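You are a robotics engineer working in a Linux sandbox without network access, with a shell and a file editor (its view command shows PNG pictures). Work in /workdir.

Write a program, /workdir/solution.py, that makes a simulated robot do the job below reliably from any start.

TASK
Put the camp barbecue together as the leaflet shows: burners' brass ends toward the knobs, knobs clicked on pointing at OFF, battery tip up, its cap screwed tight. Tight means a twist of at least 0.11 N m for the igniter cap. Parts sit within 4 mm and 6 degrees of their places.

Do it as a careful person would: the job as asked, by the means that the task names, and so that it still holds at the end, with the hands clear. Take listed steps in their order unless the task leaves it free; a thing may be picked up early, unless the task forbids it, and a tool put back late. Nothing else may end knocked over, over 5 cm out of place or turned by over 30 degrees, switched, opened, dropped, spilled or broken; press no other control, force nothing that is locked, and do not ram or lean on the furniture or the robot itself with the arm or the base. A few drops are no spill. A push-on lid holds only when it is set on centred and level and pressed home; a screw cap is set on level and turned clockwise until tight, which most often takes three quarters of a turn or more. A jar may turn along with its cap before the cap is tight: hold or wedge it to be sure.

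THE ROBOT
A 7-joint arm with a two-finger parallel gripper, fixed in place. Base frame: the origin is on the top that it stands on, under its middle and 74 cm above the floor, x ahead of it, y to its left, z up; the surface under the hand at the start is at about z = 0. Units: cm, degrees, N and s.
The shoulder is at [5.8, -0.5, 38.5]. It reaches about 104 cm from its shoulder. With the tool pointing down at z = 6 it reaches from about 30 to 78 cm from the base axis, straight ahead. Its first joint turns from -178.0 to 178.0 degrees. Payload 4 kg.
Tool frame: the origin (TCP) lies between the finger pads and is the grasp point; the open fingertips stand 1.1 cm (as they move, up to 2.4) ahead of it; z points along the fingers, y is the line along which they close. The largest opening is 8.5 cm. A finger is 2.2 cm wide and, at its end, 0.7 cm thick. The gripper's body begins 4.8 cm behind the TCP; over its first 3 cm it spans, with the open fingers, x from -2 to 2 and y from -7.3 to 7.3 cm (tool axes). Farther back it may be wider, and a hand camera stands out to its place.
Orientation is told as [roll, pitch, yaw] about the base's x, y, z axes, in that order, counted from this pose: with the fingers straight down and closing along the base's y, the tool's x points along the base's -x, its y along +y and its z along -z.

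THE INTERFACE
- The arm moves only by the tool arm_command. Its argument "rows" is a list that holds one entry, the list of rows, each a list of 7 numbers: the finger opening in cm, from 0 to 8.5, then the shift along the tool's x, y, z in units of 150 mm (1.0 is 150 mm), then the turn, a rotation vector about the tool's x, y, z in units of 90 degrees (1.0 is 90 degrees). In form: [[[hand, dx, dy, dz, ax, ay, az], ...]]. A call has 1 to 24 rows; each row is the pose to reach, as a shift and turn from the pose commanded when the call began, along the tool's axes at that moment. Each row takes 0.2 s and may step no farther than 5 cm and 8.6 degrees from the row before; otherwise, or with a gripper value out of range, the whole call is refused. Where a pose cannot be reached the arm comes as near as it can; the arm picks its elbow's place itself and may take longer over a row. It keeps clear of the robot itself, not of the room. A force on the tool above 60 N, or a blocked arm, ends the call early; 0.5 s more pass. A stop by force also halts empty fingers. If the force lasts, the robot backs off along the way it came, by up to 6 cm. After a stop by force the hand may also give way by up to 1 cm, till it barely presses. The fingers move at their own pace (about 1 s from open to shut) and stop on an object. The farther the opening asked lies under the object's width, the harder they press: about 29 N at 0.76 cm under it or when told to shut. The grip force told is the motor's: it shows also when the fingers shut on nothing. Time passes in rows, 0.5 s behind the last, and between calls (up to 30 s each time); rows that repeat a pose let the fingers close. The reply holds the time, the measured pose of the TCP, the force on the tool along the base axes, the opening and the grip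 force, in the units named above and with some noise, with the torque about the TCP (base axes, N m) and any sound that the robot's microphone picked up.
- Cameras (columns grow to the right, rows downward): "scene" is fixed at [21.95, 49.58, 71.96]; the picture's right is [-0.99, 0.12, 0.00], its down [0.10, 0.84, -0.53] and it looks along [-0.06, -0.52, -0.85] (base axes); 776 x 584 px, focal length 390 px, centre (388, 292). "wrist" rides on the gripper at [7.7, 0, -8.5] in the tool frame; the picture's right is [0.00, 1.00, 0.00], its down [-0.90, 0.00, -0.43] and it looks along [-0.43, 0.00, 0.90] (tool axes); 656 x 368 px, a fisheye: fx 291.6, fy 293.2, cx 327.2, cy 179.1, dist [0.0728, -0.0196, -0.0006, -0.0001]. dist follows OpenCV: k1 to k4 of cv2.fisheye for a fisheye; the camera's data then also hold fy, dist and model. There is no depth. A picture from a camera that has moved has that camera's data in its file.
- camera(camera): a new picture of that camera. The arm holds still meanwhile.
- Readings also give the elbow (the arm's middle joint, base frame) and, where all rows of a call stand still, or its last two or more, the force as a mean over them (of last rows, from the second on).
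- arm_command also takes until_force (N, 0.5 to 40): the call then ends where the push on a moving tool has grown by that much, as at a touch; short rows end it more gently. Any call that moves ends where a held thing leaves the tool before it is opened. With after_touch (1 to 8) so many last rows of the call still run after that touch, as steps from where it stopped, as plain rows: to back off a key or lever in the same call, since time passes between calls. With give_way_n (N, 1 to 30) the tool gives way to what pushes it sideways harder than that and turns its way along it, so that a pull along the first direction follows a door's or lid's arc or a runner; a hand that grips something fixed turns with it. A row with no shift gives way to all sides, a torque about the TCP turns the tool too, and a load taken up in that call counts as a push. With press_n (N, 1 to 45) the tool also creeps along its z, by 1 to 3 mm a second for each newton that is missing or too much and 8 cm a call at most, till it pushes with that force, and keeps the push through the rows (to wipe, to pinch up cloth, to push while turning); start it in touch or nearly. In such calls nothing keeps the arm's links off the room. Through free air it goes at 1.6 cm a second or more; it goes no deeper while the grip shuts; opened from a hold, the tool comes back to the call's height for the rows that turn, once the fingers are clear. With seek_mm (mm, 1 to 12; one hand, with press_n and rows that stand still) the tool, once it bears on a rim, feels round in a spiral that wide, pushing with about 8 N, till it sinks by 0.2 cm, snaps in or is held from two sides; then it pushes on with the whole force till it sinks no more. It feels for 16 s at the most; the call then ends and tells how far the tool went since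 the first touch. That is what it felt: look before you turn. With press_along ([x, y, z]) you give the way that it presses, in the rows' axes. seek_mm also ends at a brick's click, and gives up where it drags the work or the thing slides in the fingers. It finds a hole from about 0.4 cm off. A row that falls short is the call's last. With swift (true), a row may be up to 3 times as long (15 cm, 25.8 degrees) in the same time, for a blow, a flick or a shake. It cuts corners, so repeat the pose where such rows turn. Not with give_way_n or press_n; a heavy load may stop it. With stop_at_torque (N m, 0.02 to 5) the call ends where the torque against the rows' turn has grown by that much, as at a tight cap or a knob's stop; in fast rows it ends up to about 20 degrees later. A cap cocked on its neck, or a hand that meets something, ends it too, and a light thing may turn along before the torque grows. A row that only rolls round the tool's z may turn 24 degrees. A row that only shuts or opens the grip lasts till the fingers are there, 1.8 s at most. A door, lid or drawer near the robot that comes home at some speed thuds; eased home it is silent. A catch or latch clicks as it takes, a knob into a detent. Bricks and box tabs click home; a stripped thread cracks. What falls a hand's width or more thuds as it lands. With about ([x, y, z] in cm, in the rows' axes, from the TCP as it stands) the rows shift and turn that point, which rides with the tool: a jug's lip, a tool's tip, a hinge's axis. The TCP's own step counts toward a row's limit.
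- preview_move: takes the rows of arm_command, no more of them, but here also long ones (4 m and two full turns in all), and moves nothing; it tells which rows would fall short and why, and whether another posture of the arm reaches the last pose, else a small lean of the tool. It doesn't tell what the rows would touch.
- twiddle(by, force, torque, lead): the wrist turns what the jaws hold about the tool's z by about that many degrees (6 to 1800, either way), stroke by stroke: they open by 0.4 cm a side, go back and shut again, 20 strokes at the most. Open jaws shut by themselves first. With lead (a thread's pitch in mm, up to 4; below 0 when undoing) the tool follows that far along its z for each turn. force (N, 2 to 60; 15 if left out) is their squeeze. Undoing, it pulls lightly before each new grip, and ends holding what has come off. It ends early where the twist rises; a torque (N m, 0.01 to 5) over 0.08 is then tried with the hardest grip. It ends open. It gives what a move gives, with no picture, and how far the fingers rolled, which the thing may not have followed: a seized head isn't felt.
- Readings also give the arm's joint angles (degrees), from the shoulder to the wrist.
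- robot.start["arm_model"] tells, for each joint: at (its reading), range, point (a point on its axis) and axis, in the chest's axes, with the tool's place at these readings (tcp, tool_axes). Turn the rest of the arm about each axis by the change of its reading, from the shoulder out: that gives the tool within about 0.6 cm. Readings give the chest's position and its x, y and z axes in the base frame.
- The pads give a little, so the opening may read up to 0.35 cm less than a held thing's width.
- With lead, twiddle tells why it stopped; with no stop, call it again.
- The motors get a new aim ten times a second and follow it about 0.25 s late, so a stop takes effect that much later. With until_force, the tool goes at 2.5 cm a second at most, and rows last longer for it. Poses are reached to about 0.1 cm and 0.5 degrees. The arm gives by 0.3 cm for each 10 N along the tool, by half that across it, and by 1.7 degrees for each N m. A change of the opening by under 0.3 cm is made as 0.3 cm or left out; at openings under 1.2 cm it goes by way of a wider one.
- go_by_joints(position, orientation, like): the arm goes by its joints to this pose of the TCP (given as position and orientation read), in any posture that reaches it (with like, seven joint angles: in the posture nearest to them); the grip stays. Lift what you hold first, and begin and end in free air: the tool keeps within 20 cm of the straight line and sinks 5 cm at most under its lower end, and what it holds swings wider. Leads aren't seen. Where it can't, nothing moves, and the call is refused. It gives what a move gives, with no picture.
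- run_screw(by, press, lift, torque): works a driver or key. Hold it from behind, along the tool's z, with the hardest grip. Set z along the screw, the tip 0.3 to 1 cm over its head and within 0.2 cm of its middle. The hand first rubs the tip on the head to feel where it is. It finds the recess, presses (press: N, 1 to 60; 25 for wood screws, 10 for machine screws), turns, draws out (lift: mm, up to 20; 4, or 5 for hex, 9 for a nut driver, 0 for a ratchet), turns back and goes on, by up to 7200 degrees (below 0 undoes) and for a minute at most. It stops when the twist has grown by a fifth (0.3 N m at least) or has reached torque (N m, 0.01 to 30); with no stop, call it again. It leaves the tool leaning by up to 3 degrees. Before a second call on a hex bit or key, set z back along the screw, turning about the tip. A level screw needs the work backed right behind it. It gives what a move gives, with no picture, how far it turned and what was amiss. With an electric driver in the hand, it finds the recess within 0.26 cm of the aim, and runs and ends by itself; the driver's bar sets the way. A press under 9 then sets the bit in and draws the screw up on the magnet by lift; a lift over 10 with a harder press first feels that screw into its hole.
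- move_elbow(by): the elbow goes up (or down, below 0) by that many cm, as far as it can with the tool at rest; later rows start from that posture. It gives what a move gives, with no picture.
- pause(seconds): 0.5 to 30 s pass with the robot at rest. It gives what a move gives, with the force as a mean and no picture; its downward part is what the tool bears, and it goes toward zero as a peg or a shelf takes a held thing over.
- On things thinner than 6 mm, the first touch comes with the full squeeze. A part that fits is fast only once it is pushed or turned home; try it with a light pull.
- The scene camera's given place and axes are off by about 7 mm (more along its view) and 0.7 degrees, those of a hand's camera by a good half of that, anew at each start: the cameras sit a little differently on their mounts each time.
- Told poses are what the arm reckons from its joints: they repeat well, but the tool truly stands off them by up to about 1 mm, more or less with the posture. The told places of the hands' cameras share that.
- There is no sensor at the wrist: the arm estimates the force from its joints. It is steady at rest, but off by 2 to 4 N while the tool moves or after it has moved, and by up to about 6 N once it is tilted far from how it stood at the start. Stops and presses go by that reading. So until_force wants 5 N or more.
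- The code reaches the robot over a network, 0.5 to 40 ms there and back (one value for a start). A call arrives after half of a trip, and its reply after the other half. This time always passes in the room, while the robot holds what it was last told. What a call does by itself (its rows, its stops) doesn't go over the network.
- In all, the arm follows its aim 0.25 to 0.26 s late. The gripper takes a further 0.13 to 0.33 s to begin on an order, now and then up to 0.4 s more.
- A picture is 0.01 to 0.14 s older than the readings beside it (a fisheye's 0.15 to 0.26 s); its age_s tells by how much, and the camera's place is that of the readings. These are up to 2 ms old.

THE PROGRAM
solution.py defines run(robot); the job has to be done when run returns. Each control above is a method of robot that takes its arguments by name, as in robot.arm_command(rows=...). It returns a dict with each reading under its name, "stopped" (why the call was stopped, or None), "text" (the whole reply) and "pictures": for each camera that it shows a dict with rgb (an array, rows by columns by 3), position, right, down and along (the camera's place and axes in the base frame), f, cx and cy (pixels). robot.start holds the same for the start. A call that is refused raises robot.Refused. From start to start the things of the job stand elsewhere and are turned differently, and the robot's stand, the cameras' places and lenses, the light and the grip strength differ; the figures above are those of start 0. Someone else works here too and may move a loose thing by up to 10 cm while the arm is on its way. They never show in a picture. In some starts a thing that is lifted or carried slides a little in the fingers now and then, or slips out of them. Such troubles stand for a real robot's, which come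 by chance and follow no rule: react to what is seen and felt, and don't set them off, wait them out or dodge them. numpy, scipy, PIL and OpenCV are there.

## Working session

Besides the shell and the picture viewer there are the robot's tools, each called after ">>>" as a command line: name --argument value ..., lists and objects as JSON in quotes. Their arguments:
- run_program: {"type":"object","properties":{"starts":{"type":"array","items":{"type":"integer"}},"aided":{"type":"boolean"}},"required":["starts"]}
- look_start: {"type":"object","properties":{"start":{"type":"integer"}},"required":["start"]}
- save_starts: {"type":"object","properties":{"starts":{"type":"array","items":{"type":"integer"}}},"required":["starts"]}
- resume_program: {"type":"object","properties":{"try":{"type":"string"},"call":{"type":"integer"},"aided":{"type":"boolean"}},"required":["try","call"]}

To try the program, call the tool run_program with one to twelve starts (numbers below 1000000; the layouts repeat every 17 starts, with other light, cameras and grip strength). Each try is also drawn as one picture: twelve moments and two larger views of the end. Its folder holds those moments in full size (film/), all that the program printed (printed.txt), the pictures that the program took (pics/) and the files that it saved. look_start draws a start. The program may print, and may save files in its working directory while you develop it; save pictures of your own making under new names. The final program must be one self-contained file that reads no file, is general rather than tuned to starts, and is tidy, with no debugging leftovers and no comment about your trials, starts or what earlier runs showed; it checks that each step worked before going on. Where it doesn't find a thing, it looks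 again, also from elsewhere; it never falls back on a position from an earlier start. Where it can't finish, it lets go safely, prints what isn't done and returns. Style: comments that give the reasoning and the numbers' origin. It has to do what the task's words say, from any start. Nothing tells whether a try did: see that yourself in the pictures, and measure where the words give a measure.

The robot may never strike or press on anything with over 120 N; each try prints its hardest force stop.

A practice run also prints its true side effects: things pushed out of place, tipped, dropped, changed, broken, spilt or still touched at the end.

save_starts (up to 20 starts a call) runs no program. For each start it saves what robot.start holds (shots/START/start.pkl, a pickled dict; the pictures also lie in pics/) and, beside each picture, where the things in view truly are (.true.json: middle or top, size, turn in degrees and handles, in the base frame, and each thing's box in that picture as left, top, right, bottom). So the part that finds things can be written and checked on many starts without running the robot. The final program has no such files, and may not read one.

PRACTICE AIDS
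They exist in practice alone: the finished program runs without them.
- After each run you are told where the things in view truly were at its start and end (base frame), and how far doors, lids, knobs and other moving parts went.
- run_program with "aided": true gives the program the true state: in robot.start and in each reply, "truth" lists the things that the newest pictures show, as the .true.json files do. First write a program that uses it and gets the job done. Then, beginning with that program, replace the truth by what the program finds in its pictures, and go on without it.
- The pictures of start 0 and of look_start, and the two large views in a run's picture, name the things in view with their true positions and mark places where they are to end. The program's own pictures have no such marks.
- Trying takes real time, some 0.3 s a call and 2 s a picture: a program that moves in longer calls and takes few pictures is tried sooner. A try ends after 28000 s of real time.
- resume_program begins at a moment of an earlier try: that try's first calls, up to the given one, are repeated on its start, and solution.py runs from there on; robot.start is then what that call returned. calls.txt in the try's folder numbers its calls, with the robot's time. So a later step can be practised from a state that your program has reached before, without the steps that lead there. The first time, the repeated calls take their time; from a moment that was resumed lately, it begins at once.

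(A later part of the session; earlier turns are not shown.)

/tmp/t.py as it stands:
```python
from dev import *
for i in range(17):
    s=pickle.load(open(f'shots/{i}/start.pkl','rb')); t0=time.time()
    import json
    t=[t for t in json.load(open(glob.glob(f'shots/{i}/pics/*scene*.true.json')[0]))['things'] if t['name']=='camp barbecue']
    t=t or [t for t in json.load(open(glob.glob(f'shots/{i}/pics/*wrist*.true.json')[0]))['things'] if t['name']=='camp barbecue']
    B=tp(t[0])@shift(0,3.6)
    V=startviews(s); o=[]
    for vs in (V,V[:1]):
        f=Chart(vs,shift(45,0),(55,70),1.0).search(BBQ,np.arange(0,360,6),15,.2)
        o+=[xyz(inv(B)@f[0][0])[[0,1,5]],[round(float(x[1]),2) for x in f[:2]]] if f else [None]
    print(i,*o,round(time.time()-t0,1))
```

```bash
cd /workdir; cat src/c_view.py
```

```text
# ----------------------------------------------------------------------------------------------
# Seeing.
# ----------------------------------------------------------------------------------------------

MOUNT = shift(7.7, 0, -8.5) @ spin(y=-25.5) @ spin(z=90)  # the hand camera as told, in the tool frame


def ramp(value, low, high):
    return np.clip((value - low) / (high - low), 0, 1)


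def sample(image, pixels):
    pixels = pixels.astype(np.float32)
    return cv2.remap(image, pixels[..., 0], pixels[..., 1], cv2.INTER_LINEAR)


class View:
    """A picture, the camera's pose, and how much each pixel looks like each of the COLOURS."""

    def __init__(self, picture, pose, blinds=()):
        self.picture, self.pose, self.blinds = picture, pose, list(blinds)
        self.rgb = cv2.GaussianBlur(picture["rgb"].astype(np.float32), (0, 0), 0.6)
        shade = np.log(self.rgb + 8)
        # Colours are judged against the table top, which takes out the light and the colour cast.
        red, green, blue = np.moveaxis(shade, -1, 0)
        table = (np.abs(red - green - 0.28) < 0.17) & (np.abs(green - blue - 0.55) < 0.35) & (green > 4.2)
        table = np.median(shade[table], axis=0) if table.mean() > 0.01 else (5.3, 5.1, 4.75)
        red, green, blue = np.moveaxis(shade - np.float32(table), -1, 0)
        redder, yellower = red - green, green - blue
        is_red, is_brass = ramp(redder, 0.15, 0.4), ramp(yellower - redder, 0.12, 0.3)
        # Where red is clipped, it is taken to fade with the yellow, as it does on shiny wood.
        redder = np.where(self.rgb[..., 0] > 245, np.maximum(redder, np.minimum(0.6 * yellower, 0)), redder)
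        # Steel and black plastic are 0.5 less saturated than the wood; thin bars make up by darkness.
        is_grey = ramp(0.4 * np.maximum(-green - 0.2, 0) - redder - yellower, 0.22, 0.42) * (1 - is_red)
        self.colours = [(1 - is_grey) * (1 - is_red) * (1 - is_brass),
                        is_red, is_grey * ramp(green, -0.45, -0.1), is_grey * ramp(-green, 0.1, 0.4),
                        is_brass, ramp(-yellower, 0.38, 0.54), is_grey]

    def project(self, points):
        picture = self.picture
        x, y, z = np.moveaxis(apply(inv(self.pose), points), -1, 0)
        if picture.get("model") == "fisheye":
            radius = np.hypot(x, y) + 1e-9
            angle = np.arctan2(radius, z)
            scale = angle * np.polyval([*picture["dist"][::-1], 1], np.minimum(angle, 1.3) ** 2) / radius
        else:
            scale = 1 / np.maximum(z, 1e-3)
        return np.stack([x * scale * picture["f"] + picture["cx"],
                         y * scale * picture.get("fy", picture["f"]) + picture["cy"]], axis=-1)

    def framed(self, pixels):
        """Whether pixels lie in the picture and clear of a fisheye's black corners."""
        size = np.array(self.rgb.shape[1::-1])
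        inside = np.all((pixels > 3) & (pixels < size - 4), axis=-1)
        return inside & (np.linalg.norm(pixels - size / 2, axis=-1) < size[0] / 2 - 8)

    def shows(self, points):
        seen = self.framed(self.project(points))
        for shape, pose in self.blinds:
            seen &= ~shape.hides(apply(inv(pose), self.pose[:3, 3]), apply(inv(pose), points), 0.2)
        return seen

    def unblinded(self):
        """Like `shows`, but as a mask over the picture: coarser, and quicker for many points."""
        mask = np.float32(self.framed(np.moveaxis(np.indices(self.rgb.shape[:2])[::-1], 0, -1)))
        for shape, pose in self.blinds:
            for prism in shape.prisms:
                pixels = self.project(apply(pose, np.vstack([np.linspace(*edge[:2], 4) for edge in prism.edges])))
                cv2.fillConvexPoly(mask, cv2.convexHull(np.int32(pixels)), 0)
        return cv2.erode(mask, np.ones((5, 5), np.uint8))

    def match(self, shape, pose, reach):
        """Looks across the shape's edges, `reach` pixels each way, for the edges in the picture.

        Gives the points, their outward normals in the picture, the matches and their worth."""
        seen, creases = shape.edges_seen_from(apply(inv(pose), self.pose[:3, 3]))
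        seen = seen[self.shows(apply(pose, shape.points[seen]))]
        points = shape.points[seen]
        if not len(seen):
            return points, np.zeros((0, 2)), np.zeros((0, 2)), np.zeros(0)
        pixels, along, outward = (self.project(apply(pose, points + 0.02 * way)) for way in (
            0, shape.tangents[seen], shape.left[seen] + shape.right[seen]))
        normals = unit((along - pixels)[:, ::-1] * [1, -1])
        normals *= np.where(np.sum(normals * (outward - pixels), axis=1) < 0, -1, 1)[:, None]
        steps = np.arange(-reach - 2, reach + 2.1, 0.5)
        across = pixels[:, None] + steps[:, None] * normals[:, None]
        rgb = sample(self.rgb, across)
        slope = np.linalg.norm(rgb[:, 2:] - rgb[:, :-2], axis=-1)[:, 2:-2]
        own = np.array([sample(colour, across) for colour in self.colours])[
            shape.colours[seen], np.arange(len(seen))]
        # An outline counts most where the shape's own colour ends; a crease has it on both sides.
        inside, outside = own[:, :-8], own[:, 8:]
        fitting = np.where(creases[seen, None], 0.3 * inside * outside, 0.15 + 0.85 * ramp(inside - outside, 0, 1))
        before, here, after = slope[:, :-2], slope[:, 1:-1], slope[:, 2:]
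        worth = (here >= before) * (here > after) * fitting * self.framed(across[:, 4:-4])
        worth *= ramp(here / (rgb[:, 4:-4].mean(axis=-1) + 20), 0.03, 0.15)
        best = np.arange(len(seen)), np.argmax(worth * np.exp(-(steps[4:-4] / reach) ** 2), axis=1)
        peak = (after - before)[best] / (4 * here - 2 * before - 2 * after + 1e-6)[best]
        offset = steps[4:-4][best[1]] + 0.5 * np.clip(peak, -0.5, 0.5)
        return points, normals, pixels + offset[:, None] * normals, worth[best]


def fit(shape, views, place, spread, reaches=(8, 5, 3, 2)):
    """The numbers that make `place(numbers, view)` put the shape's edges on those in the views.

    `spread` tells how far from zero each number is likely to be. Also gives the share of the
    edges that was met."""
    numbers = np.zeros(len(spread))
    for reach in reaches:
        matches = [view.match(shape, place(numbers, view), reach) for view in views]
        worth = np.concatenate([match[3] for match in matches])

        def misses(trial):
            return np.concatenate([
                np.sum((view.project(apply(place(trial, view), points)) - found) * normals, axis=1)
                for view, (points, normals, found, _) in zip(views, matches)])

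        miss = misses(numbers)
        slopes = np.transpose([misses(numbers + 0.01 * way) - miss for way in np.eye(len(spread))]) / 0.01
        step, stiffness = np.zeros(len(spread)), 1 / np.square(spread)
        for scale in np.geomspace(reach, reach / 4, 6):
            weighted = slopes.T * 0.2 * worth / (1 + ((miss + slopes @ step) / scale) ** 2) ** 2
            step = -np.linalg.solve(weighted @ slopes + np.diag(stiffness),
                                    weighted @ miss + stiffness * numbers)
        numbers = numbers + step
    return numbers, np.sum(worth * (np.abs(misses(numbers)) < 1.2)) / max(len(worth), 20)


def patch(colour, z, xs, ys):
    return colour, z, np.array(list(itertools.product(xs, ys)), float)


def ring(colour, z, radius):
    return colour, z, radius * np.c_[cos(np.arange(12) * 30), sin(np.arange(12) * 30)]


class Chart:
    """What several views show on level planes over a rectangle, which is centred on `frame`."""

    def __init__(self, views, frame, half_size, cell):
        self.views, self.frame, self.cell, self.layers = views, frame, cell, {}
        self.grid = np.stack(np.meshgrid(*(np.arange(-half, half, cell) for half in half_size), [0.0]),
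                             axis=-1)[:, :, 0]

    def layer(self, z):
        if z not in self.layers:
            points = apply(self.frame @ shift(z=z), self.grid)
            weights, sums = 0.02, 0.02 * 0.2  # what no view shows looks a little like anything
            for view in self.views:
                pixels = view.project(points)
                nearness = (60 / np.linalg.norm(points - view.pose[:3, 3], axis=-1)) ** 4
                weight = np.float32(nearness) * sample(view.unblinded, pixels)
                sums = sums + weight * np.array([sample(colour, pixels) for colour in view.colours])
                weights = weights + weight
            self.layers[z] = dict(zip(COLOURS, sums / weights))
        return self.layers[z]

    def search(self, probes, yaws, spacing, least):
        """Poses, best first and `spacing` apart, at which all probes meet their colours."""
        rows, columns = self.grid.shape[:2]
        scores = np.ones((len(yaws), rows, columns), np.float32)
        for colour, z, points in probes:
            rim = int(np.linalg.norm(points, axis=1).max() / self.cell) + 2
            layer = np.pad(self.layer(z)[colour], rim, constant_values=0.2)
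            for score, yaw in zip(scores, yaws):
                cells = np.rint(points @ spin(z=yaw)[:2, :2].T / self.cell).astype(int) + rim
                score *= 0.1 + 0.9 * sum(layer[y:y + rows, x:x + columns] for x, y in cells) / len(cells)
        best, found = scores.max(axis=0) ** (1 / len(probes)), []
        while best.max() > least and len(found) < 8:
            y, x = np.unravel_index(best.argmax(), best.shape)
            yaw = yaws[scores[:, y, x].argmax()]
            found.append((self.frame @ shift(*self.grid[y, x]) @ spin(z=yaw), best[y, x]))
            best[np.linalg.norm(self.grid - self.grid[y, x], axis=-1) < spacing] = 0
        return found
```

```bash
cd /workdir; cat src/d_kinds.py src/e_arm.py
```

```text
# ----------------------------------------------------------------------------------------------
# The parts: how each is recognised, how it may be held, and where it belongs.
# ----------------------------------------------------------------------------------------------

Grasp = collections.namedtuple("Grasp", "cost pose width opening release")
Thing = collections.namedtuple("Thing", "shape pose")
ROUND = range(0, 360, 30)


def grasps(tip, width, openings, release, yaws=(90, -90), pitches=(0,), spots=((0, 0),), cost=0.0):
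    """Tool poses in a part's frame. `tip` is the height of the fingers' lowest corner; a pitch
    turns the tool about the closing line, which leaves the part as it lies."""
    return [Grasp(cost + abs(pitch) / 100 + abs(y) / 20 + (yaw < 0) / 100 + (openings[0] - opening) / 4,
                  shift(x, y, tip + cos(pitch) + 1.1 * abs(sin(pitch))) @ spin(z=yaw) @ spin(y=pitch)
                  @ DOWN @ shift(z=1 - fingertip(width)), width, opening, release)
            for yaw in yaws for pitch in pitches for x, y in spots for opening in openings]


def wood_round(x, y):
    return [patch("wood", 0.8, [s * x], np.linspace(1 - y, y - 1, 8)) for s in (1, -1)] + [
        patch("wood", 0.8, np.linspace(1.3 - x, x - 1.3, 4), (-y, y))]


@dataclasses.dataclass(eq=False)
class Kind:
    name: str
    shape: Shape
    probes: list
    least: float  # the lowest score of the probes that is believed
    grasps: list
    turns: tuple = (0,)  # the yaws that leave it looking the same
    drop: float = 0.0  # how far over its seat the fingers may be stopped; the walls then guide it

    @property
    def long(self):
        return self.shape.radius > 5


BURNERS = Kind(
    "burner", TUBE,
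    [patch("white", 1.2, (-0.6, 0.6), np.linspace(-4.5, 6.8, 10)),
     patch("brass", 1.2, (-0.5, 0.5), (-6.8, -5.9)), *wood_round(1.8, 8)], 0.72,
    grasps(0.25, 2.2, (3.5, 2.9), 3.0, pitches=(0, 15, -15, 30, -30), spots=[(0, 0), (0, 2), (0, -2)]))
GUARDS = Kind(
    "flame guard", GUARD,
    [*(patch("grey", 1.2, (s * 0.6, s * 1.7), np.linspace(-7.6, 7.6, 9)) for s in (1, -1)),
     *wood_round(2.9, 8.9)], 0.86,
    grasps(0.15, 4.4, (5.6, 5.1), 5.2, pitches=(0, 15, -15, 30, -30), spots=[(0, 0), (0, 2), (0, -2)]),
    turns=(0, 180))
GRIDDLES = Kind(
    "griddle", GRIDDLE,
    [patch("dark", 0.8, np.linspace(-3.8, 3.8, 7), np.linspace(-8.2, 8.2, 9)), *wood_round(5.4, 9.6)], 0.9,
    grasps(0.45, 0.3, (1.9, 1.3), 1.0, pitches=(0, 8, -8, 16, -16), spots=[(4.22, 0), (-4.22, 0)]),
    turns=(0, 180))
GRATES = Kind(
    "grate", GRATE,
    [patch("dark", 0.8, np.linspace(-4.14, 4.14, 5), np.linspace(-8.4, 8.4, 9)),
     patch("wood", 0.5, np.linspace(-3.1, 3.1, 4), np.linspace(-7, 7, 8)), *wood_round(5.2, 9.6)], 0.78,
    grasps(0.12, 4.64, [5.3], 5.3, pitches=(0, 8, -8, 16, -16, 24, -24)), turns=(0, 180))
BATTERIES = Kind(
    "battery", BATTERY,
    [ring("blue", 0.2, 0.2), ring("grey", 0.4, 0.2), ring("grey", 4.8, 0.3), ring("wood", 2.5, 2)], 0.66,
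    grasps(2.7, 1.36, [3.0], 2.4, yaws=ROUND, pitches=(0, 15, -15, 30))
    + grasps(3.2, 1.36, [2.6], 2.4, yaws=range(0, 360, 8), pitches=(30, 37, 44, 51)), turns=ROUND, drop=1.1)
CAPS = Kind(
    "igniter cap", CAP, [ring("red", 2.7, 0.4), ring("dark", 2.7, 1.2), ring("wood", 1.2, 2.5)], 0.68,
    grasps(0.9, 2.96, (4.4, 3.8), 4.4, yaws=ROUND), turns=ROUND)
KNOBS = Kind(
    "knob", KNOB,
    [ring("dark", 0.8, 1.3), patch("white", 2.7, [0], (0.6, 0.9, 1.2)), ring("wood", 1.2, 2.5)], 0.75,
    grasps(1.25, 1.2, [2.6], 2.2, pitches=(0, 12, -12, 24, -24))
    + grasps(0.2, 3.38, [4.6], 4.2, yaws=ROUND, pitches=(0, 12), cost=0.4))

# The leaflet's steps, with each part's seat in the barbecue's frame.
STEPS = ([(BURNERS, shift(x, 0, 4.4)) for x in (-9, 0, 9)]
         + [(GUARDS, shift(x, 0, 6.6)) for x in (-9, 0, 9)]
         + [(GRIDDLES, shift(-9.05, 0, 9.2)), (GRATES, shift(0, 0, 9.2)), (GRATES, shift(9.05, 0, 9.2))]
         + [(BATTERIES, shift(*WELL, 6.8)), (CAPS, shift(*WELL, 10.3))]
         + [(KNOBS, shift(*at, 9.8)) for at in STEMS])

BARBECUE_PROBES = [
    patch("red", 9.7, np.linspace(-12.5, 12.5, 11), (-15.5, -13, -10.7)),
    patch("dark", 9.7, np.linspace(-8, 8, 5), np.linspace(-5, 5, 4)),
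    ("red", 10.4, np.array([(x, y) for x in (-13.8, 13.8) for y in np.linspace(-9, 9, 7)]
                           + [(x, 9.3) for x in np.linspace(-12, 12, 9)]))]
LEAFLET_PROBES = [
    patch("white", 0.7, np.linspace(-20, 20, 21), [-9.3]), patch("wood", 0, np.linspace(-20, 20, 21), [-10.4]),
    patch("white", 1.5, (-20.4, 20.4), [-8.9]), patch("wood", 1.5, (-21.7, 21.7), [-8.9]),
    patch("white", 9, (-20.3, 20.3), [-5.2])]


def gap(a, b):
    """The distance between two things, counted up to 3 cm."""
    least = 3.0
    for one, other in ((a, b), (b, a)):
        points = apply(inv(other.pose) @ one.pose, one.shape.points)
        low, high = other.shape.bounds
        points = points[np.all((points > low - least) & (points < high + least), axis=1)]
        if len(points):
            least = min(least, other.shape.distance(points).min())
    return least


# ----------------------------------------------------------------------------------------------
# The arm.
# ----------------------------------------------------------------------------------------------

class Setback(Exception):
    """A step did not go as planned: the program looks afresh and tries again."""


class Arm:
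    """Moves the tool to poses in the base frame; `aim` is the pose that was last commanded."""

    def __init__(self, robot):
        self.robot = robot
        model, chest = robot.start["arm_model"], robot.start["chest position"]
        self.home_joints = np.array(model["at"])
        self.limits = np.array(model["range"])[:, 1] - [15, 5, 105, 0, 15, 5, 15]
        self.pivots, self.axes = np.add(model["point"], chest), unit(np.array(model["axis"]))
        self.home = shift(*np.add(model["tcp"], chest))
        self.home[:3, :3] = Rotation.from_matrix(np.transpose(model["tool_axes"])).as_matrix()
        self.sounds = ""
        self.note(robot.start)
        self.aim, self.opening = self.pose, WIDEST

    def note(self, reply):
        self.reply, self.width = reply, reply["width"]
        self.sounds += str(reply.get("heard", ""))
        turn = Rotation.from_euler("xyz", reply["orientation"], degrees=True)
        self.pose = shift(*reply["position"]) @ spin(*turn.as_rotvec(degrees=True)) @ DOWN
        return reply["stopped"]

    def forward(self, joints):
        """The tool's pose at these joint angles, and each joint's pivot and axis."""
        pose, pivots, axes = SAME, [], []
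        for pivot, axis, angle in zip(self.pivots, self.axes, joints - self.home_joints):
            pivots.append(apply(pose, pivot))
            axes.append(pose[:3, :3] @ axis)
            pose = pose @ shift(*pivot) @ spin(*axis * angle) @ shift(*-pivot)
        return pose @ self.home, np.array(pivots), np.array(axes)

    def outward(self, pose):
        """The level direction from the first joint to a pose."""
        return unit((pose[:3, 3] - self.pivots[0]) * [1, 1, 0])

    def joints_for(self, pose):
        """Joint angles for a pose with the elbow up, or None where it is out of easy reach."""
        wrist = pose @ shift(z=-np.linalg.norm(self.home[:3, 3] - self.pivots[5]))
        # Upper arm and forearm are 42 and 31.5 cm long: neither quite stretched nor quite folded.
        if not 27 < np.linalg.norm(wrist[:3, 3] - self.pivots[1]) < 72.5:
            return None
        x, y, _ = self.outward(wrist)
        bearing = np.degrees(np.arctan2(y, x))
        joints = np.array([bearing, 35, 0, 85, 0, 60, wrap(heading(pose) - bearing + 180)])
        for _ in range(40):
            joints = np.clip(joints, -self.limits, self.limits)
            tool, pivots, axes = self.forward(joints)
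            error = np.r_[pose[:3, 3] - tool[:3, 3], 20 * np.radians(turn_of(pose @ inv(tool)))]
            if np.linalg.norm(error) < 0.1:
                return joints
            slopes = np.vstack([np.cross(axes, tool[:3, 3] - pivots).T, 20 * axes.T])
            # The upper arm twists only where the others cannot do it; a joint at its limit stays.
            eased = slopes * [1, 1, 0.05, 1, 1, 1, 1] * (np.abs(joints) < self.limits)
            step = np.degrees(eased.T @ np.linalg.solve(slopes @ eased.T + 0.2 * np.eye(6), error))
            joints += step * min(1, 20 / np.abs(step).max())
        return None

    def reaches(self, *poses):
        return all(self.joints_for(pose) is not None for pose in poses)

    def leaned(self, pose, angle):
        """The pose with its fingers swung away from the robot, which lengthens the reach."""
        turn = spin(*np.cross(self.outward(pose), [0, 0, angle]))
        return shift(*pose[:3, 3]) @ turn @ shift(*-pose[:3, 3]) @ pose

    def follow(self, poses, step=4.0, hold=0, **options):
        """Goes through the poses, `step` cm a row. Tells whether a touch that was asked for came."""
        path = [self.aim]
        for pose in poses:
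            start, leg = path[-1], inv(path[-1]) @ pose
            leg = np.r_[leg[:3, 3], turn_of(leg)]
            count = np.ceil(max(np.linalg.norm(leg[:3]) / step, np.linalg.norm(leg[3:]) / 8, 0.5))
            path += [start @ nudge(leg * (i + 1) / count) for i in range(int(count))]
        path = path[1:] + path[-1:] * hold
        for first in range(0, len(path), 20):  # 20 rows stay under half a turn
            legs = inv(self.aim) @ np.array(path[first:first + 20])
            rows = [[self.opening, *(leg[:3, 3] / 15).tolist(), *(turn_of(leg) / 90).tolist()]
                    for leg in legs]
            stopped = self.note(self.robot.arm_command(rows=[rows], **options))
            self.aim = self.aim @ legs[-1]
            missed = np.linalg.norm(self.aim[:3, 3] - self.pose[:3, 3]) > 2
            if stopped or missed or "press_n" in options:
                self.aim = self.pose
                if options and "left the tool" not in (stopped or ""):
                    return True
                raise Setback(stopped or "the arm fell short of its aim")
        return False

    def rest(self):
        self.note(self.robot.pause(seconds=0.5))

    def settle(self, pose):
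        """Goes to a pose in free air and takes out the arm's sag under its load."""
        self.follow([pose], step=1.5)
        self.rest()
        if np.linalg.norm(pose[:3, 3] - self.pose[:3, 3]) > 0.05:
            self.aim = self.pose  # rows are relative, so the correction stays in all later moves
            self.follow([pose])

    def grip(self, opening):
        if opening != self.opening:
            self.opening = float(opening)
            self.note(self.robot.arm_command(rows=[[[self.opening, 0, 0, 0, 0, 0, 0]]]))

    def raise_elbow(self):
        """Turning the wrist makes the elbow wander sideways; the plans count on it being up."""
        if abs(self.reply["joint angles"][2]) > 30:
            self.note(self.robot.move_elbow(by=30))

    def sweep(self, goal):
        """Poses on the way to a goal as the joints would take it, so that none meets its stop."""
        first, last = np.array(self.reply["joint angles"]), self.joints_for(goal)
        if last is None:
            raise Setback("a place is out of reach")
        count = int(max(np.abs(last - first).max() / 7, apart(self.aim, goal) / 3.5)) + 1
        return [self.forward(first + (last - first) * i / count)[0] for i in range(1, count)]
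```

```bash
cd /workdir; cat src/f_job.py
```

```text
# ----------------------------------------------------------------------------------------------
# The job.
# ----------------------------------------------------------------------------------------------

@dataclasses.dataclass(eq=False)
class Part:
    kind: Kind
    pose: np.ndarray


class Job:
    def __init__(self, robot):
        self.robot, self.arm = robot, Arm(robot)
        self.mount = MOUNT
        self.barbecue = None  # its pose
        self.fixed = [Thing(STAND, SAME)]
        self.loose = []  # parts on the table
        self.fitted = []  # parts in their seats, with poses in the barbecue's frame
        self.held = None  # the part in the hand, with its pose in the tool frame
        self.vacated = []  # poses that parts were taken from

    # Keeping clear.

    def obstacles(self, but=None):
        things = self.fixed + [Thing(part.kind.shape, part.pose) for part in self.loose if part is not but]
        if self.barbecue is not None:
            things += [Thing(BARBECUE, self.barbecue)]
            things += [Thing(part.kind.shape, self.barbecue @ part.pose) for part in self.fitted]
        return things

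    def room(self, tool, width, held=None, but=None):
        """How near the hand, and what it holds, comes to anything else."""
        moving = [Thing(hand(round(width, 1)), tool), Thing(WRIST, tool)]
        if held:
            moving.append(Thing(held.kind.shape, tool @ held.pose))
        return min((gap(one, other) for other in self.obstacles(but) for one in moving
                    if apart(tool, other.pose) < other.shape.radius + 35), default=3.0)

    def travel(self, goal, lowest=0.0):
        """Up, across and down again, no higher than it takes to pass everything by 1.5 cm."""
        arm = self.arm
        way = [arm.aim, *arm.sweep(goal), goal]
        slope = np.linspace(arm.aim[2, 3], goal[2, 3], len(way))
        for height in np.arange(max(lowest, slope.min()), 40, 1.0):
            path = [at_height(pose, max(height, z)) for pose, z in zip(way, slope)]
            if all(self.room(pose, arm.width, self.held) > 1.5 for pose in path):
                arm.follow(path + [goal], step=2 if self.held else 4)
                return
        raise Setback("there is no free way")

    # Looking.

    def look(self, *blinds):
        """A picture of the hand camera, taken once the arm has come to rest."""
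        arm = self.arm
        arm.rest()
        picture = self.robot.camera(camera="wrist")["pictures"]["wrist"]
        return View(picture, arm.pose @ self.mount, [Thing(hand(round(arm.width, 1)), arm.pose), *blinds])

    def look_from(self, x, y, z, yaw, lowest=0.0):
        """Looks down from a place in the barbecue's frame, leaning the tool where reach asks it."""
        pose = self.barbecue @ shift(x, y, z) @ spin(z=yaw) @ DOWN
        for lean in (0, 10, -10, 20, -20, 30, 40):
            tool = self.arm.leaned(pose, lean)
            if self.arm.reaches(tool) and self.room(tool, WIDEST) > 2:
                self.travel(tool, lowest)
                self.arm.raise_elbow()
                return [self.look()]
        return []

    def spot_barbecue(self):
        """Finds the barbecue to a few centimetres, which is enough to aim the hand camera."""
        picture = self.robot.camera(camera="scene")["pictures"]["scene"]
        pose = np.eye(4)
        pose[:3] = np.transpose([picture[key] for key in ("right", "down", "along", "position")])
        views = [View(picture, pose)]
        for bearing in (0, 40, -40, None):
            chart = Chart(views, shift(45, 0), (55, 70), 1.0)
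            for pose, _ in chart.search(BARBECUE_PROBES, np.arange(0, 360, 6), 15, 0.55):
                return pose
            if bearing is not None:
                self.travel(spin(z=bearing) @ shift(45, 0, 36) @ spin(z=180) @ DOWN, OVERHEAD)
                views = [self.look()]
        raise Setback("the barbecue is not to be seen")

    def measure_barbecue(self):
        """Views from four sides give both the barbecue's pose and how the camera sits on the hand."""
        self.barbecue, views = self.spot_barbecue(), []
        for place in ((0, -3, 30, -90), (-4, -4, 30, 0), (5, -4, 24, 180), (0, -8, 20, 90)):
            views += self.look_from(*place, lowest=0 if views else OVERHEAD)
            found = Chart(views, self.barbecue, (26, 26), 0.5).search(
                BARBECUE_PROBES, np.arange(-16, 17, 2), 15, 0.5)
            if not found:
                raise Setback("the barbecue is not where the first picture showed it")
            self.barbecue = found[0][0]

        def place(numbers, view):
            return view.pose @ inv(view.pose @ nudge(numbers[3:])) @ slid(self.barbecue, numbers)

        numbers, share = fit(TOP, views, place, [2, 2, 3, 1, 1, 1, 2, 2, 2], (16, 12, 8, 5, 3, 2, 2))
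        if share < 0.25:
            raise Setback("the barbecue's edges cannot be made out")
        self.barbecue, self.mount = slid(self.barbecue, numbers), self.mount @ nudge(numbers[3:])

    def recognise(self, kinds, chart, least=1.0):
        """The parts of these kinds on a chart, the surest first, measured in the nearest views."""
        finds = []
        for kind in kinds:
            yaws = [0] if kind.turns is ROUND else np.arange(0, 360 / len(kind.turns), 30 / kind.shape.radius)
            for pose, score in chart.search(kind.probes, yaws, 2.5, min(least, kind.least)):
                points = apply(pose, kind.shape.points[::5])
                views = sorted(chart.views,
                               key=lambda view: apart(view.pose, pose) - 100 * view.shows(points).mean())
                numbers, share = fit(kind.shape, views[:2], lambda numbers, _: slid(pose, numbers),
                                     [1, 1, 0.01 if kind.turns is ROUND else 40], (9, 6, 4, 3, 2))
                if share > 0.15:
                    finds.append((score + share / 4, Part(kind, slid(pose, numbers))))
        parts = []
        for _, part in sorted(finds, key=lambda find: -find[0]):
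            # Of two finds that overlap, the weaker one is a misreading of the stronger.
            core = apply(part.pose, 0.8 * part.kind.shape.points)
            if not (any(other.kind.shape.spans(apply(inv(other.pose), core)) for other in parts)
                    or any(other.shape.distance(apply(inv(other.pose), core)).min() < 0
                           for other in self.fixed + [Thing(BARBECUE, self.barbecue)])):
                parts.append(part)
        return parts

    def survey(self, offset=0):
        """Looks along the table and notes all that lies on it."""
        self.arm.grip(WIDEST)
        views = []
        for x, y in ((26, -2), (52, -22), (26, -24), (0, -24), (-24, -22), (-44, -22), (-36, -6)):
            views += self.look_from(x + offset, y + offset / 2, 30, 90)
        for view in views:
            view.blinds.append(Thing(BARBECUE, self.barbecue))
        chart = Chart(views, self.barbecue @ shift(3, -6), (85, 42), 0.33)
        for pose, _ in chart.search(LEAFLET_PROBES, np.arange(-40, 41, 2), 50, 0.75)[:1]:
            self.fixed[1:] = [Thing(LEAFLET, pose)]
        self.loose = []
        missing = collections.Counter(kind for kind, _ in STEPS[len(self.fitted):])
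        for part in self.recognise(missing, chart):
            if missing[part.kind]:
                missing[part.kind] -= 1
                self.loose.append(part)

    def inspect(self, part, tool):
        """Measures a part from above the pose that it will be taken in."""
        self.arm.grip(WIDEST)
        for back in (12, 16, 20, 9):
            for vantage in (tool @ shift(z=-back), shift(z=back) @ tool @ shift(z=-BACK)):
                if self.arm.reaches(vantage) and self.room(vantage, WIDEST) > 1.6:
                    self.travel(vantage)
                    self.arm.raise_elbow()
                    size = 2 * part.kind.shape.radius + 3
                    chart = Chart([self.look()], part.pose, (size, size), 0.25)
                    for seen in self.recognise([part.kind], chart, least=0.5):
                        if apart(seen.pose, part.pose) < 1.5:
                            part.pose = seen.pose
                            return
                    raise Setback(f"the {part.kind.name} is no longer where it lay")
        raise Setback(f"the {part.kind.name} cannot be looked at")

    def measure_held(self, view):
        """The pads centre a part and square it up; between them it can shift and pitch."""
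        tool, held = self.arm.pose, self.held
        # A small part is half hidden by the fingers: there the picture only tells how far it sank.
        spread = [0.5, 0.05, 0.5, 1, 3, 0.5] if held.kind.long else [0.03, 0.01, 0.3, 0.01, 0.5, 0.01]
        numbers, share = fit(held.kind.shape, [view], lambda numbers, _: tool @ nudge(numbers) @ held.pose,
                             spread, (32, 24, 14, 8, 5, 3, 2)[0 if held.kind.long else 2:])
        held.pose = nudge(numbers) @ held.pose
        return share

    def track_barbecue(self, view):
        """Seen in one picture with the held part, the arm's own error drops out."""
        view.blinds.append(Thing(self.held.kind.shape, self.arm.pose @ self.held.pose))
        numbers, share = fit(TOP, [view], lambda numbers, _: slid(self.barbecue, numbers),
                             [0.1, 0.1, 0.1], (8, 5, 3, 2))
        if share < 0.1:
            raise Setback("the barbecue has moved")
        return slid(self.barbecue, numbers)

    # Planning.

    def placing(self, part, grasp, seat):
        """The pose, in the barbecue's frame, in which to lower a part so that the hand has room.

        Beside a wall the part is rolled a little away from it and settles when it is let go."""
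        def awkwardness(turn):
            if part.kind.turns is ROUND:  # the camera to the front, where it sees most
                return abs(wrap(heading(spin(z=turn) @ grasp.pose) - 90))
            return abs(wrap(heading(self.barbecue) + turn - heading(part.pose)))

        for roll, turn in itertools.product((0, 3, 6, 9, 12), sorted(part.kind.turns, key=awkwardness)):
            place = seat @ spin(y=-np.sign(seat[0, 3]) * roll) @ spin(z=turn)
            tool = shift(z=part.kind.drop) @ self.barbecue @ place @ grasp.pose
            if (all(self.room(shift(z=z) @ tool, grasp.release) > 0.2 for z in (0, 2, 4))
                    and self.arm.reaches(tool)):
                return place
        return None

    def plan(self, parts, seat):
        """Which part to take, how to hold it and how to set it down: roomy first, then upright."""
        best, plan = -np.inf, None
        for part in parts:
            for grasp in sorted(part.kind.grasps, key=lambda grasp: grasp.cost):
                tool, room = part.pose @ grasp.pose, ROOMY
                way = [tool] + [shift(z=z) @ tool @ shift(z=-BACK) for z in (0, 4, 8)]
                for pose in way:
                    if room > max(best + grasp.cost, 0.1):
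                        room = min(room, self.room(pose, grasp.opening, but=part))
                if room > max(best + grasp.cost, 0.1) and self.arm.reaches(way[0], way[-1]):
                    place = self.placing(part, grasp, seat)
                    if place is not None:
                        best, plan = room - grasp.cost, (part, grasp, place)
        return plan

    def way_up(self, tool):
        """Where to lift the held part from: under an overhang it is first drawn aside."""
        def room(pose):
            return min(self.room(shift(z=z) @ pose, self.arm.width, self.held) for z in (0, 2, 4, 6, 8))

        asides = (shift(far * cos(way), far * sin(way)) @ tool for far in (2.5, 5) for way in ROUND)
        return tool if room(tool) > 0.3 else next((pose for pose in asides if room(pose) > ROOMY), tool)

    def landing(self, part):
        """The nearest spot within reach where the part has room whichever way it may turn."""
        disc = Shape(rod(part.kind.shape.radius, (0, 3), sides=12), spacing=2)
        for far, way in itertools.product(range(5, 45, 2), range(0, 360, 10)):
            spot = shift(far * cos(way), far * sin(way)) @ shift(*part.pose[:3, 3])
            if (self.arm.reaches(shift(*2 * self.arm.outward(spot)) @ spot @ spin(z=180) @ DOWN)
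                    and apart(spot, SAME) < apart(part.pose, SAME)
                    and all(gap(Thing(disc, spot), other) > 0.3 for other in self.obstacles(but=part))):
                return spot
        raise Setback(f"there is nowhere to pull the {part.kind.name} to")

    # Handling.

    def drag(self, part):
        """Pulls a grate that is too far off for a grasp nearer, with the fingertips between its bars."""
        arm = self.arm
        pull = self.landing(part)[:3, 3] - part.pose[:3, 3]
        across, along, _ = -arm.outward(part.pose) @ part.pose[:3, :3]
        # Where the bars run toward the robot, the fingers straddle one; else they share a slot.
        straddle = abs(along) > 0.5
        opening = BARS / abs(along) - 0.7 if straddle else 0
        lead = apply(part.pose, (np.sign(across) * BARS * (1 if straddle else 1.5), 5 * along, 0))
        corner = shift(-1.1, 0, fingertip(opening))

        def fingers_at(spot, z):
            """The fingertips' lower edge at a spot, leaning no more than reach asks."""
            x, y, _ = outward = arm.outward(shift(*spot))
            facing = shift(*spot[:2], z) @ spin(z=np.degrees(np.arctan2(-y, -x)))
            for lean in range(10, 56, 5):
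                tool = facing @ spin(y=lean) @ DOWN @ inv(corner)
                if arm.reaches(shift(*outward) @ tool):
                    return tool
            raise Setback(f"the {part.kind.name} is out of reach")

        arm.grip(opening)
        self.travel(fingers_at(lead, 4))
        arm.settle(fingers_at(lead, 2))
        arm.follow([fingers_at(lead, 0.3)], step=0.25, until_force=6)
        # Should they have met a bar, 0.4 cm of the arm's give (12 N) drops them into the next slot.
        z = max((arm.pose @ corner)[2, 3] - 0.4, 0.3)
        path = [fingers_at(lead + way, z) for way in np.linspace(0 * pull, pull + 3 * unit(pull), 16)]
        arm.follow(itertools.takewhile(lambda tool: self.room(tool, opening, but=part) > 1.5, path), step=1)
        arm.follow([shift(z=BACK) @ arm.aim], step=1)

    def holds(self, grasp):
        return abs(self.arm.width - grasp.width) < 0.17 + 0.05 * grasp.width

    def take(self, part, grasp):
        arm, tool = self.arm, part.pose @ grasp.pose
        arm.grip(grasp.opening)
        self.loose.remove(part)
        over = tool @ shift(z=-BACK)
        self.travel(over)
        arm.settle(over)
        if self.descend(tool, 0) > 0.3:
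            raise Setback(f"the fingers met something on their way to the {part.kind.name}")
        arm.grip(0)
        if not self.holds(grasp):
            raise Setback(f"the fingers did not close on the {part.kind.name}")
        # The pads centre the part between them; any other miss of the arm stays in the grip.
        x, _, z = apply(inv(arm.pose), tool[:3, 3])
        self.held = Part(part.kind, shift(x, 0, z) @ inv(grasp.pose))
        self.vacated.append(part.pose)
        arm.follow([over], step=1)
        self.measure_held(self.look())
        arm.follow([self.way_up(over)], step=1)

    def descend(self, tool, beyond, slack=0.3):
        """Feels its way to a pose, or `beyond` cm under it. Tells how far above it the tool stopped."""
        arm = self.arm
        for _ in range(2):  # the force reading is rough, so an early stop is tried again
            near = arm.aim[2, 3] < tool[2, 3] + 2
            if near or not arm.follow([shift(z=1.5) @ tool if beyond else tool], step=0.5, until_force=7):
                arm.follow([shift(z=-beyond) @ tool], step=0.2, until_force=6)
            if arm.pose[2, 3] < tool[2, 3] + slack:
                break
        return arm.pose[2, 3] - tool[2, 3]

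    def press(self, force, **options):
        arm = self.arm
        arm.follow([arm.aim], hold=5, press_n=force, press_along=(-arm.aim[2, :3]).tolist(), **options)

    def line_up(self, grasp, place):
        """Holds the part over its place and looks at both. Tells where the place is."""
        arm, held = self.arm, self.held
        hover = at_height(self.barbecue @ place, HOVER) @ inv(held.pose)
        # A long part's end is lost against the firebox; it shows well over the deck or the table.
        ahead = shift(*5 * unit(hover[:3, 0] * [1, 1, 0])) @ hover
        self.travel(ahead if held.kind.long and arm.reaches(ahead) else hover)
        arm.raise_elbow()
        view = self.look()
        if not self.holds(grasp):
            raise Setback(f"the {held.kind.name} slipped out")
        self.measure_held(view)
        return self.track_barbecue(view) @ place

    def lower(self, grasp, place):
        """Brings the held part to its seat, where the fingers still hold it."""
        arm, held = self.arm, self.held
        slack = 0.35 + held.kind.drop
        for x, y, yaw in FEELERS:
            seat = shift(*self.barbecue[:3, :2] @ (x, y)) @ self.line_up(grasp, place)
            seat = seat @ spin(z=0 if held.kind.long else yaw)
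            arm.follow([at_height(seat, HOVER) @ inv(held.pose)], step=2)
            arm.settle(at_height(seat, 12 if held.kind is CAPS else 11.3) @ inv(held.pose))
            if self.descend(seat @ inv(held.pose), 0.8, slack) < slack:
                return
            arm.follow([at_height(arm.aim @ held.pose, HOVER) @ inv(held.pose)], step=1)
        raise Setback(f"the {held.kind.name} does not go into its seat")

    def click_on(self):
        """The knob's spring takes at 15 to 20 N."""
        for force in (22, 30):
            if "snap" not in self.arm.sounds:
                self.press(force)
        if "snap" not in self.arm.sounds:
            raise Setback("the knob did not click")

    def screw_tight(self):
        """The thread has a 2 mm lead and about three turns; 0.2 N m is well over what is asked."""
        arm = self.arm
        self.held = None
        for _ in range(4):
            stopped = arm.note(self.robot.twiddle(by=540, force=20, torque=0.2, lead=2))
            arm.aim, arm.opening = arm.pose, arm.width
            if stopped and "rose to the torque" in stopped:
                return
        raise Setback("the cap does not come tight")

    def let_go(self, opening):
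        arm = self.arm
        arm.grip(opening)
        self.held = None
        arm.follow([arm.aim @ shift(z=-BACK)], step=1)

    def check_seat(self, kind, seat):
        arm = self.arm
        arm.follow([at_height(arm.aim, 21)])
        arm.grip(WIDEST)
        pose = self.barbecue @ seat @ shift(z=-0.6 * (kind is CAPS))
        return fit(kind.shape, [self.look(Thing(BARBECUE, self.barbecue))], lambda numbers, _: pose @ nudge(numbers),
                   [0.5, 0.5, 0.3, 2, 2, 3], (8, 5, 3, 2))

    def install(self, kind, seat):
        parts = sorted((part for part in self.loose if part.kind is kind),
                       key=lambda part: apart(part.pose, self.barbecue))
        if not parts:
            raise Setback(f"no {kind.name} is to be seen")
        plan = self.plan(parts, seat)
        if plan:
            part, grasp, _ = plan
            self.inspect(part, part.pose @ grasp.pose)
            plan = self.plan([part], seat)
        if not plan:
            if kind not in (GRATES, GRIDDLES):
                raise Setback(f"there is no room for the fingers at the {kind.name}")
            self.drag(parts[0])
            self.survey()
            return
        part, grasp, place = plan
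        self.take(part, grasp)
        self.arm.sounds = ""
        self.lower(grasp, place)
        if kind is KNOBS:
            self.click_on()
        if kind is CAPS:
            self.screw_tight()
        self.let_go(grasp.release)
        self.check_seat(kind, seat)
        self.fitted.append(Part(kind, seat))

    def withdraw(self):
        """Puts a held part back where it came from and takes the hand up, clear of everything."""
        arm = self.arm
        arm.rest()
        if self.held and arm.width > 0.12:
            arm.follow([shift(z=BACK) @ arm.aim], step=1)
            tool = self.vacated.pop() @ inv(self.held.pose)
            self.travel(tool @ shift(z=-BACK))
            self.descend(tool, 0.5)
        self.let_go(min(max(arm.width + 0.8, 1.3), WIDEST))
        arm.follow([at_height(arm.aim, max(arm.aim[2, 3], 22))])


OVERHEAD = 31  # a height at which the fingers pass over the leaflet, the tallest thing on the table
BACK = 3.5  # the tool comes and goes this far along its own axis
HOVER = 13
FEELERS = [(0, 0, 0), (0, 0, 0), (0, 0.2, 3), (0, -0.2, -3), (0.2, 0, -3), (-0.2, 0, 3), (0, 0.4, 0), (0, -0.4, 0)]
BARS = 2.07
ROOMY = 0.8  # more room than this makes a grasp no safer


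def slid(pose, numbers):
    return pose @ shift(*numbers[:2]) @ spin(z=numbers[2])


def run(robot):
    job = Job(robot)
    setbacks, astray = 0, True
    while len(job.fitted) < len(STEPS) and setbacks < 5:
        try:
            if astray:
                if setbacks:
                    job.withdraw()
                job.measure_barbecue()
                job.survey((0, 0, 6, -6)[setbacks % 4])
                astray = False
            job.install(*STEPS[len(job.fitted)])
        except (Setback, robot.Refused) as setback:
            print(f"Trying again: {setback}")
            setbacks, astray = setbacks + 1, True
    job.withdraw()
    if len(job.fitted) < len(STEPS):
        print("Not done: " + ", ".join(kind.name for kind, _ in STEPS[len(job.fitted):]))
```

```bash
cd /workdir; cat src/z_debug.py; cat h.py tl.py t.py; cat tmp/held.py
```

```text
# ---- debugging appendix ----
import pickle, time, traceback, sys
np.set_printoptions(precision=2, suppress=True, linewidth=200)
LOG = open('log.txt', 'w')
def log(*a): print(*a, file=LOG, flush=True)
def xyz(P): return np.r_[P[:3, 3], turn_of(P)]
class Spy:
    def __init__(s, r): s.r = r; s.start = r.start; s.Refused = r.Refused; s.n = 0; s.last = None; s.truth = None
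    def __getattr__(s, k):
        f = getattr(s.r, k)
        def g(**kw):
            o = f(**kw); s.n += 1; s.last = o
            if k == 'camera': s.truth = o.get('truth')
            if k in ('twiddle',) or o.get('heard') or (o.get('stopped') and 'push' not in o['stopped'][:40]) or 'press_n' in kw:
                log('      ', s.n, k, {a: b for a, b in kw.items() if a not in ('rows', 'press_along')}, o.get('position'), o.get('width'), o.get('heard', ''), (o.get('stopped') or '')[:150], o.get('fingers rolled', ''))
            return o
        return g
_look, _fit = Job.look, fit
def fit(shape, views, place, spread, *a):
    n, q = _fit(shape, views, place, spread, *a)
    who = sys._getframe(1).f_code.co_name
    if who != 'recognise' or len(views) == 1: log('     fit', who, n, round(float(q), 2))
    return n, q
def look(s, *b):
    v = _look(s, *b); tag = sys._getframe(1).f_code.co_name
    if tag == 'look_from': tag = sys._getframe(2).f_code.co_name
    if tag == 'line_up': tag = 'lower'
    s.k = getattr(s, 'k', 0) + 1
    p = dict(v.picture); p['rgb'] = cv2.imencode('.jpg', p['rgb'][:, :, ::-1], [cv2.IMWRITE_JPEG_QUALITY, 97, cv2.IMWRITE_JPEG_SAMPLING_FACTOR, cv2.IMWRITE_JPEG_SAMPLING_FACTOR_444])[1]
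    pickle.dump(dict(pic=p, T=s.arm.pose, w=s.arm.width, truth=s.robot.truth, M=s.mount, B=s.barbecue, held=s.held and (s.held.kind.name, s.held.pose), step=len(s.fitted)), open(f'v{s.k:03d}_{tag}.pkl', 'wb'))
    if s.robot.truth and s.held or tag == 'check_seat' and s.robot.truth:
        t = min((t for t in s.robot.truth if 'barb' not in t['name']), key=lambda t: np.linalg.norm(t['centre'] - (s.arm.pose @ s.held.pose)[:3, 3] if s.held else t['centre'] - (s.barbecue @ STEPS[len(s.fitted)][1])[:3, 3] - [0, 0, 1]))
        P = shift(*t['centre'][:2], t['foot_top_z'][0]) @ spin(z=t['yaw'])
        log('     truth', f'v{s.k}', t['name'], (s.arm.pose[:3, :3].T @ (P[:3, 3] - (s.arm.pose @ s.held.pose)[:3, 3])) if s.held else xyz(inv(s.barbecue @ STEPS[len(s.fitted)][1]) @ P)[[0, 1, 2, 5]], 'tilt', t['tilt'])
    return v
Job.look = look
def traced(name, after=None):
    f = getattr(Job, name)
    def g(s, *a, **k):
        t0 = time.process_time()
        try: r = f(s, *a, **k)
        except Setback as e:
            if not hasattr(e, 'told'): e.told = 1; log('!! SETBACK', name, s.robot.n, e, s.arm.pose[:3, 3], s.arm.width)
            raise
        if after: log(f'  {name} #{s.robot.n} t{s.arm.reply["t"]:.0f} cpu{time.process_time() - t0:.1f}', *after(s, a, r))
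        return r
    setattr(Job, name, g)
def rel(s, P): return xyz(inv(s.barbecue) @ P)[[0, 1, 5]].round(1)
def gr(g): return f'w{g.width} at{g.pose[:2, 3].round(1)} yaw{heading(g.pose):.0f} tilt{180 - tilt(g.pose):.0f}'
traced('measure_barbecue', lambda s, a, r: (xyz(s.barbecue), xyz(inv(MOUNT) @ s.mount)))
traced('survey', lambda s, a, r: [f'{p.kind.name[:5]}{rel(s, p.pose)}' for p in s.loose] + [rel(s, t.pose) for t in s.fixed[1:]])
traced('plan', lambda s, a, r: [r and (r[0].kind.name, rel(s, r[0].pose), gr(r[1]), xyz(r[2]).round(1))])
traced('descend', lambda s, a, r: [round(r, 2), s.arm.reply['wrist_force']])
traced('take', lambda s, a, r: [s.arm.width, s.arm.reply['grip_force']])
traced('drag', lambda s, a, r: [s.arm.pose[:3, 3]])
traced('withdraw', lambda s, a, r: [])
_mb = Job.measure_barbecue
def mb(s):
    _mb(s)
    log('   TRUTH', *[f"{t['name'][-7:]}{apply(inv(s.barbecue), t['centre']).round(1)}y{wrap(t['yaw'] - heading(s.barbecue)):.0f}t{t['tilt']}" for t in s.robot.truth or [] if t['tilt'] > 3 or t['foot_top_z'][0] > .3])
Job.measure_barbecue = mb
traced('install', lambda s, a, r: ['=====', len(s.fitted)])
ERR = open('err.txt', 'w')
def tracked(name):
    f = getattr(Arm, name)
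    def g(s, *a, **k):
        a0 = s.aim; r = f(s, *a, **k)
        print(s.robot.n, name, sys._getframe(1).f_code.co_name, (s.aim[:3, 3] - a0[:3, 3]).round(1), 'err', s.pose[:3, 3] - s.aim[:3, 3], turn_of(s.pose @ inv(s.aim)).round(1), np.round(s.reply['joint angles']).astype(int), s.reply['t'], 'T' if r else '', file=ERR, flush=True)
        return r
    setattr(Arm, name, g)
for n in ('follow', 'rest', 'grip', 'raise_elbow'): tracked(n)
_run = run
def run(robot): _run(Spy(robot))
from tl import *
import os
def load(f,M=None):
    d=pickle.load(open(f,'rb')); p=d['pic']=dict(d['pic'])
    if p['rgb'].ndim!=3: p['rgb']=cv2.imdecode(p['rgb'],1)[:,:,::-1].copy()
    v=View(p,d['T']@(d['M'] if M is None else M),[Thing(hand(round(d['w'],1)),d['T'])]); v.d=d; v.f=f; v.T=d['T']; v.truth=d['truth']; return v
def files(run,tag): return sorted(glob.glob(f'{run}/v*_{tag}.pkl'))
def tpose(t): return shift(*t['centre'][:2],max(t['foot_top_z'][0],0) if t['foot_top_z'][0]>.3 else 0)@spin(z=t['yaw'])
RUNS=sorted(glob.glob('runs/02[015]_*'))
def gam(im,g): return (255*(im/255.)**g).astype(np.uint8)
def draw(v,items,box=None,k=3,g=1,reach=2,pad=12):
    M=[(P,)+v.match(sh,P,reach) for sh,P in items]
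    pts=np.vstack([v.project(apply(m[0],m[1])) for m in M]); W=np.concatenate([m[4] for m in M])
    if box is None:
        lo=np.clip(pts.min(0)-pad,0,None).astype(int); hi=np.minimum(pts.max(0)+pad,[656,368]).astype(int)
    else: lo,hi=np.array(box[:2]),np.array(box[2:])
    im=cv2.resize(gam(v.picture['rgb'][lo[1]:hi[1],lo[0]:hi[0]],g),None,fx=k,fy=k,interpolation=cv2.INTER_CUBIC)
    for p,w in zip(pts,W):
        q=(p-lo+.5)*k-.5; cv2.circle(im,(int(round(q[0])),int(round(q[1]))),1,(0,255,0) if w>.4 else (0,200,255) if w>.08 else (255,0,255),-1)
    return im
def sheet(ims,cols,out='tmp/v.png',labels=None):
    H=max(i.shape[0] for i in ims);W=max(i.shape[1] for i in ims)
    ims=[cv2.copyMakeBorder(i,0,H-i.shape[0]+2,0,W-i.shape[1]+2,cv2.BORDER_CONSTANT) for i in ims]
    for i,l in zip(ims,labels or []): cv2.putText(i,str(l),(2,11),0,.4,(0,0,0),3); cv2.putText(i,str(l),(2,11),0,.4,(255,255,0),1)
    while len(ims)%cols: ims.append(ims[0]*0)
    cv2.imwrite(out,np.vstack([np.hstack(ims[k:k+cols]) for k in range(0,len(ims),cols)])[:,:,::-1])
from final import *
import pickle,glob,json,time,sys
np.set_printoptions(precision=2,suppress=True,linewidth=170)
K={'burner tube':BURNERS,'flame guard':GUARDS,'griddle plate':GRIDDLES,'grill grate':GRATES,'igniter battery':BATTERIES,'igniter cap':CAPS,'gas knob':KNOBS}
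class R: pass
LAY=pickle.load(open('/workdir/tmp/layouts.pkl','rb'))
def truth(i): return LAY[i%17]
tp=lambda t:shift(*t['centre'][:2])@spin(z=t['yaw'])
def job(i):
    r=R(); r.start=pickle.load(open(f'shots/{i}/start.pkl','rb')); j=Job(r)
    for t in truth(i):
        if t['name']=='camp barbecue': j.barbecue=tp(t)@shift(0,3.55)
        if t['name']=='leaflet': j.fixed.append(Thing(LEAFLET,tp(t)))
        if t['name'] in K: j.loose.append(Part(K[t['name']],tp(t)))
    return j
def upto(j,n):
    for kind,seat in STEPS[:n]:
        ps=sorted((p for p in j.loose if p.kind is kind),key=lambda p:apart(p.pose,j.barbecue))
        if ps: j.loose.remove(ps[0])
        j.fitted.append(Part(kind,seat))
def xyz(P): return np.r_[P[:3,3],turn_of(P)]
from tl import *
for i in (map(int,sys.argv[1:]) if sys.argv[1:] else range(17)):
    j=job(i); o=[];t0=time.time()
    for kind,seat in STEPS:
        ps=sorted((p for p in j.loose if p.kind is kind),key=lambda p:apart(p.pose,j.barbecue)); pl=j.plan(ps,seat)
        if pl:
            p,g,place=pl; room=j.room(p.pose@g.pose,g.opening,but=p); j.loose.remove(p)
            o.append(f'{kind.name[:3]}'+(f'p{180-tilt(g.pose):.0f}' if tilt(g.pose)<179 else '')+(f'r{tilt(place):.0f}' if tilt(place)>1 else '')+('B' if g.width==3.38 else '')+(f'({room:.1f})' if room<.8 else ''))
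        else:
            o.append(kind.name[:3].upper()+'-'*len(ps)); 
            try: L=j.landing(ps[0]); o[-1]+=str((inv(j.barbecue)@L)[:2,3].round())+f'{apart(L,ps[0].pose):.0f}'
            except Setback as e: o[-1]+='X'
            if ps: j.loose.remove(ps[0])
        j.fitted.append(Part(kind,seat))
    print(i,*o,round(time.time()-t0))
import sys; sys.path.insert(0,'/workdir'); sys.path.insert(0,'/workdir/tmp')
from h import *
KN={k.name:(n,k) for n,k in K.items()}
def one(run):
    out=[]; j=job(0)
    for f in files(run,'lower'):
        v=load(f); name,kind=KN[v.d['held'][0]]; j.arm.pose=v.T; j.held=Part(kind,v.d['held'][1]); j.barbecue=v.d['B']
        ts=[t for t in v.truth if t['name']==name]; bs=[t for t in v.truth if 'barb' in t['name']]
        if not ts or not bs: continue
        t=min(ts,key=lambda t:np.linalg.norm(t['centre']-(v.T@j.held.pose)[:3,3])); 
        if t['foot_top_z'][0]<11: continue
        Bt=tp(bs[0])@shift(0,3.55); lo,hi=kind.shape.bounds; c=(lo+hi)/2
        e0=apply(inv(j.barbecue)@v.T@j.held.pose,c)-apply(inv(Bt),t['centre'])
        q=j.measure_held(v)
        try: B=j.track_barbecue(v)
        except Setback: B=j.barbecue
        e=apply(inv(B)@v.T@j.held.pose,c)-apply(inv(Bt),t['centre'])
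        out.append((name,f,q,e,e0,tilt(v.T@j.held.pose),t['tilt']))
    return out
if __name__=='__main__':
    import multiprocessing as mp
    O=sum(mp.Pool(2).map(one,sys.argv[1:] or sorted(glob.glob('runs/021_*'))),[]); nm=lambda o:o[1][14:].replace('_lower.pkl','')
    for name in K:
        t=[o for o in O if o[0]==name]
        if not t: continue
        E=np.array([o[3] for o in t]); print(name,len(t),'mean',E.mean(0),'std',E.std(0),'before',np.std([o[4] for o in t],0),'share',np.percentile([o[2] for o in t],[0,50]))
        print('   worst ',*['%s:%s %.1f/%d'%(nm(o),o[3],o[5],o[6]) for o in sorted(t,key=lambda o:-np.abs(o[3]-np.median(E,0)).max())[:3]])
```

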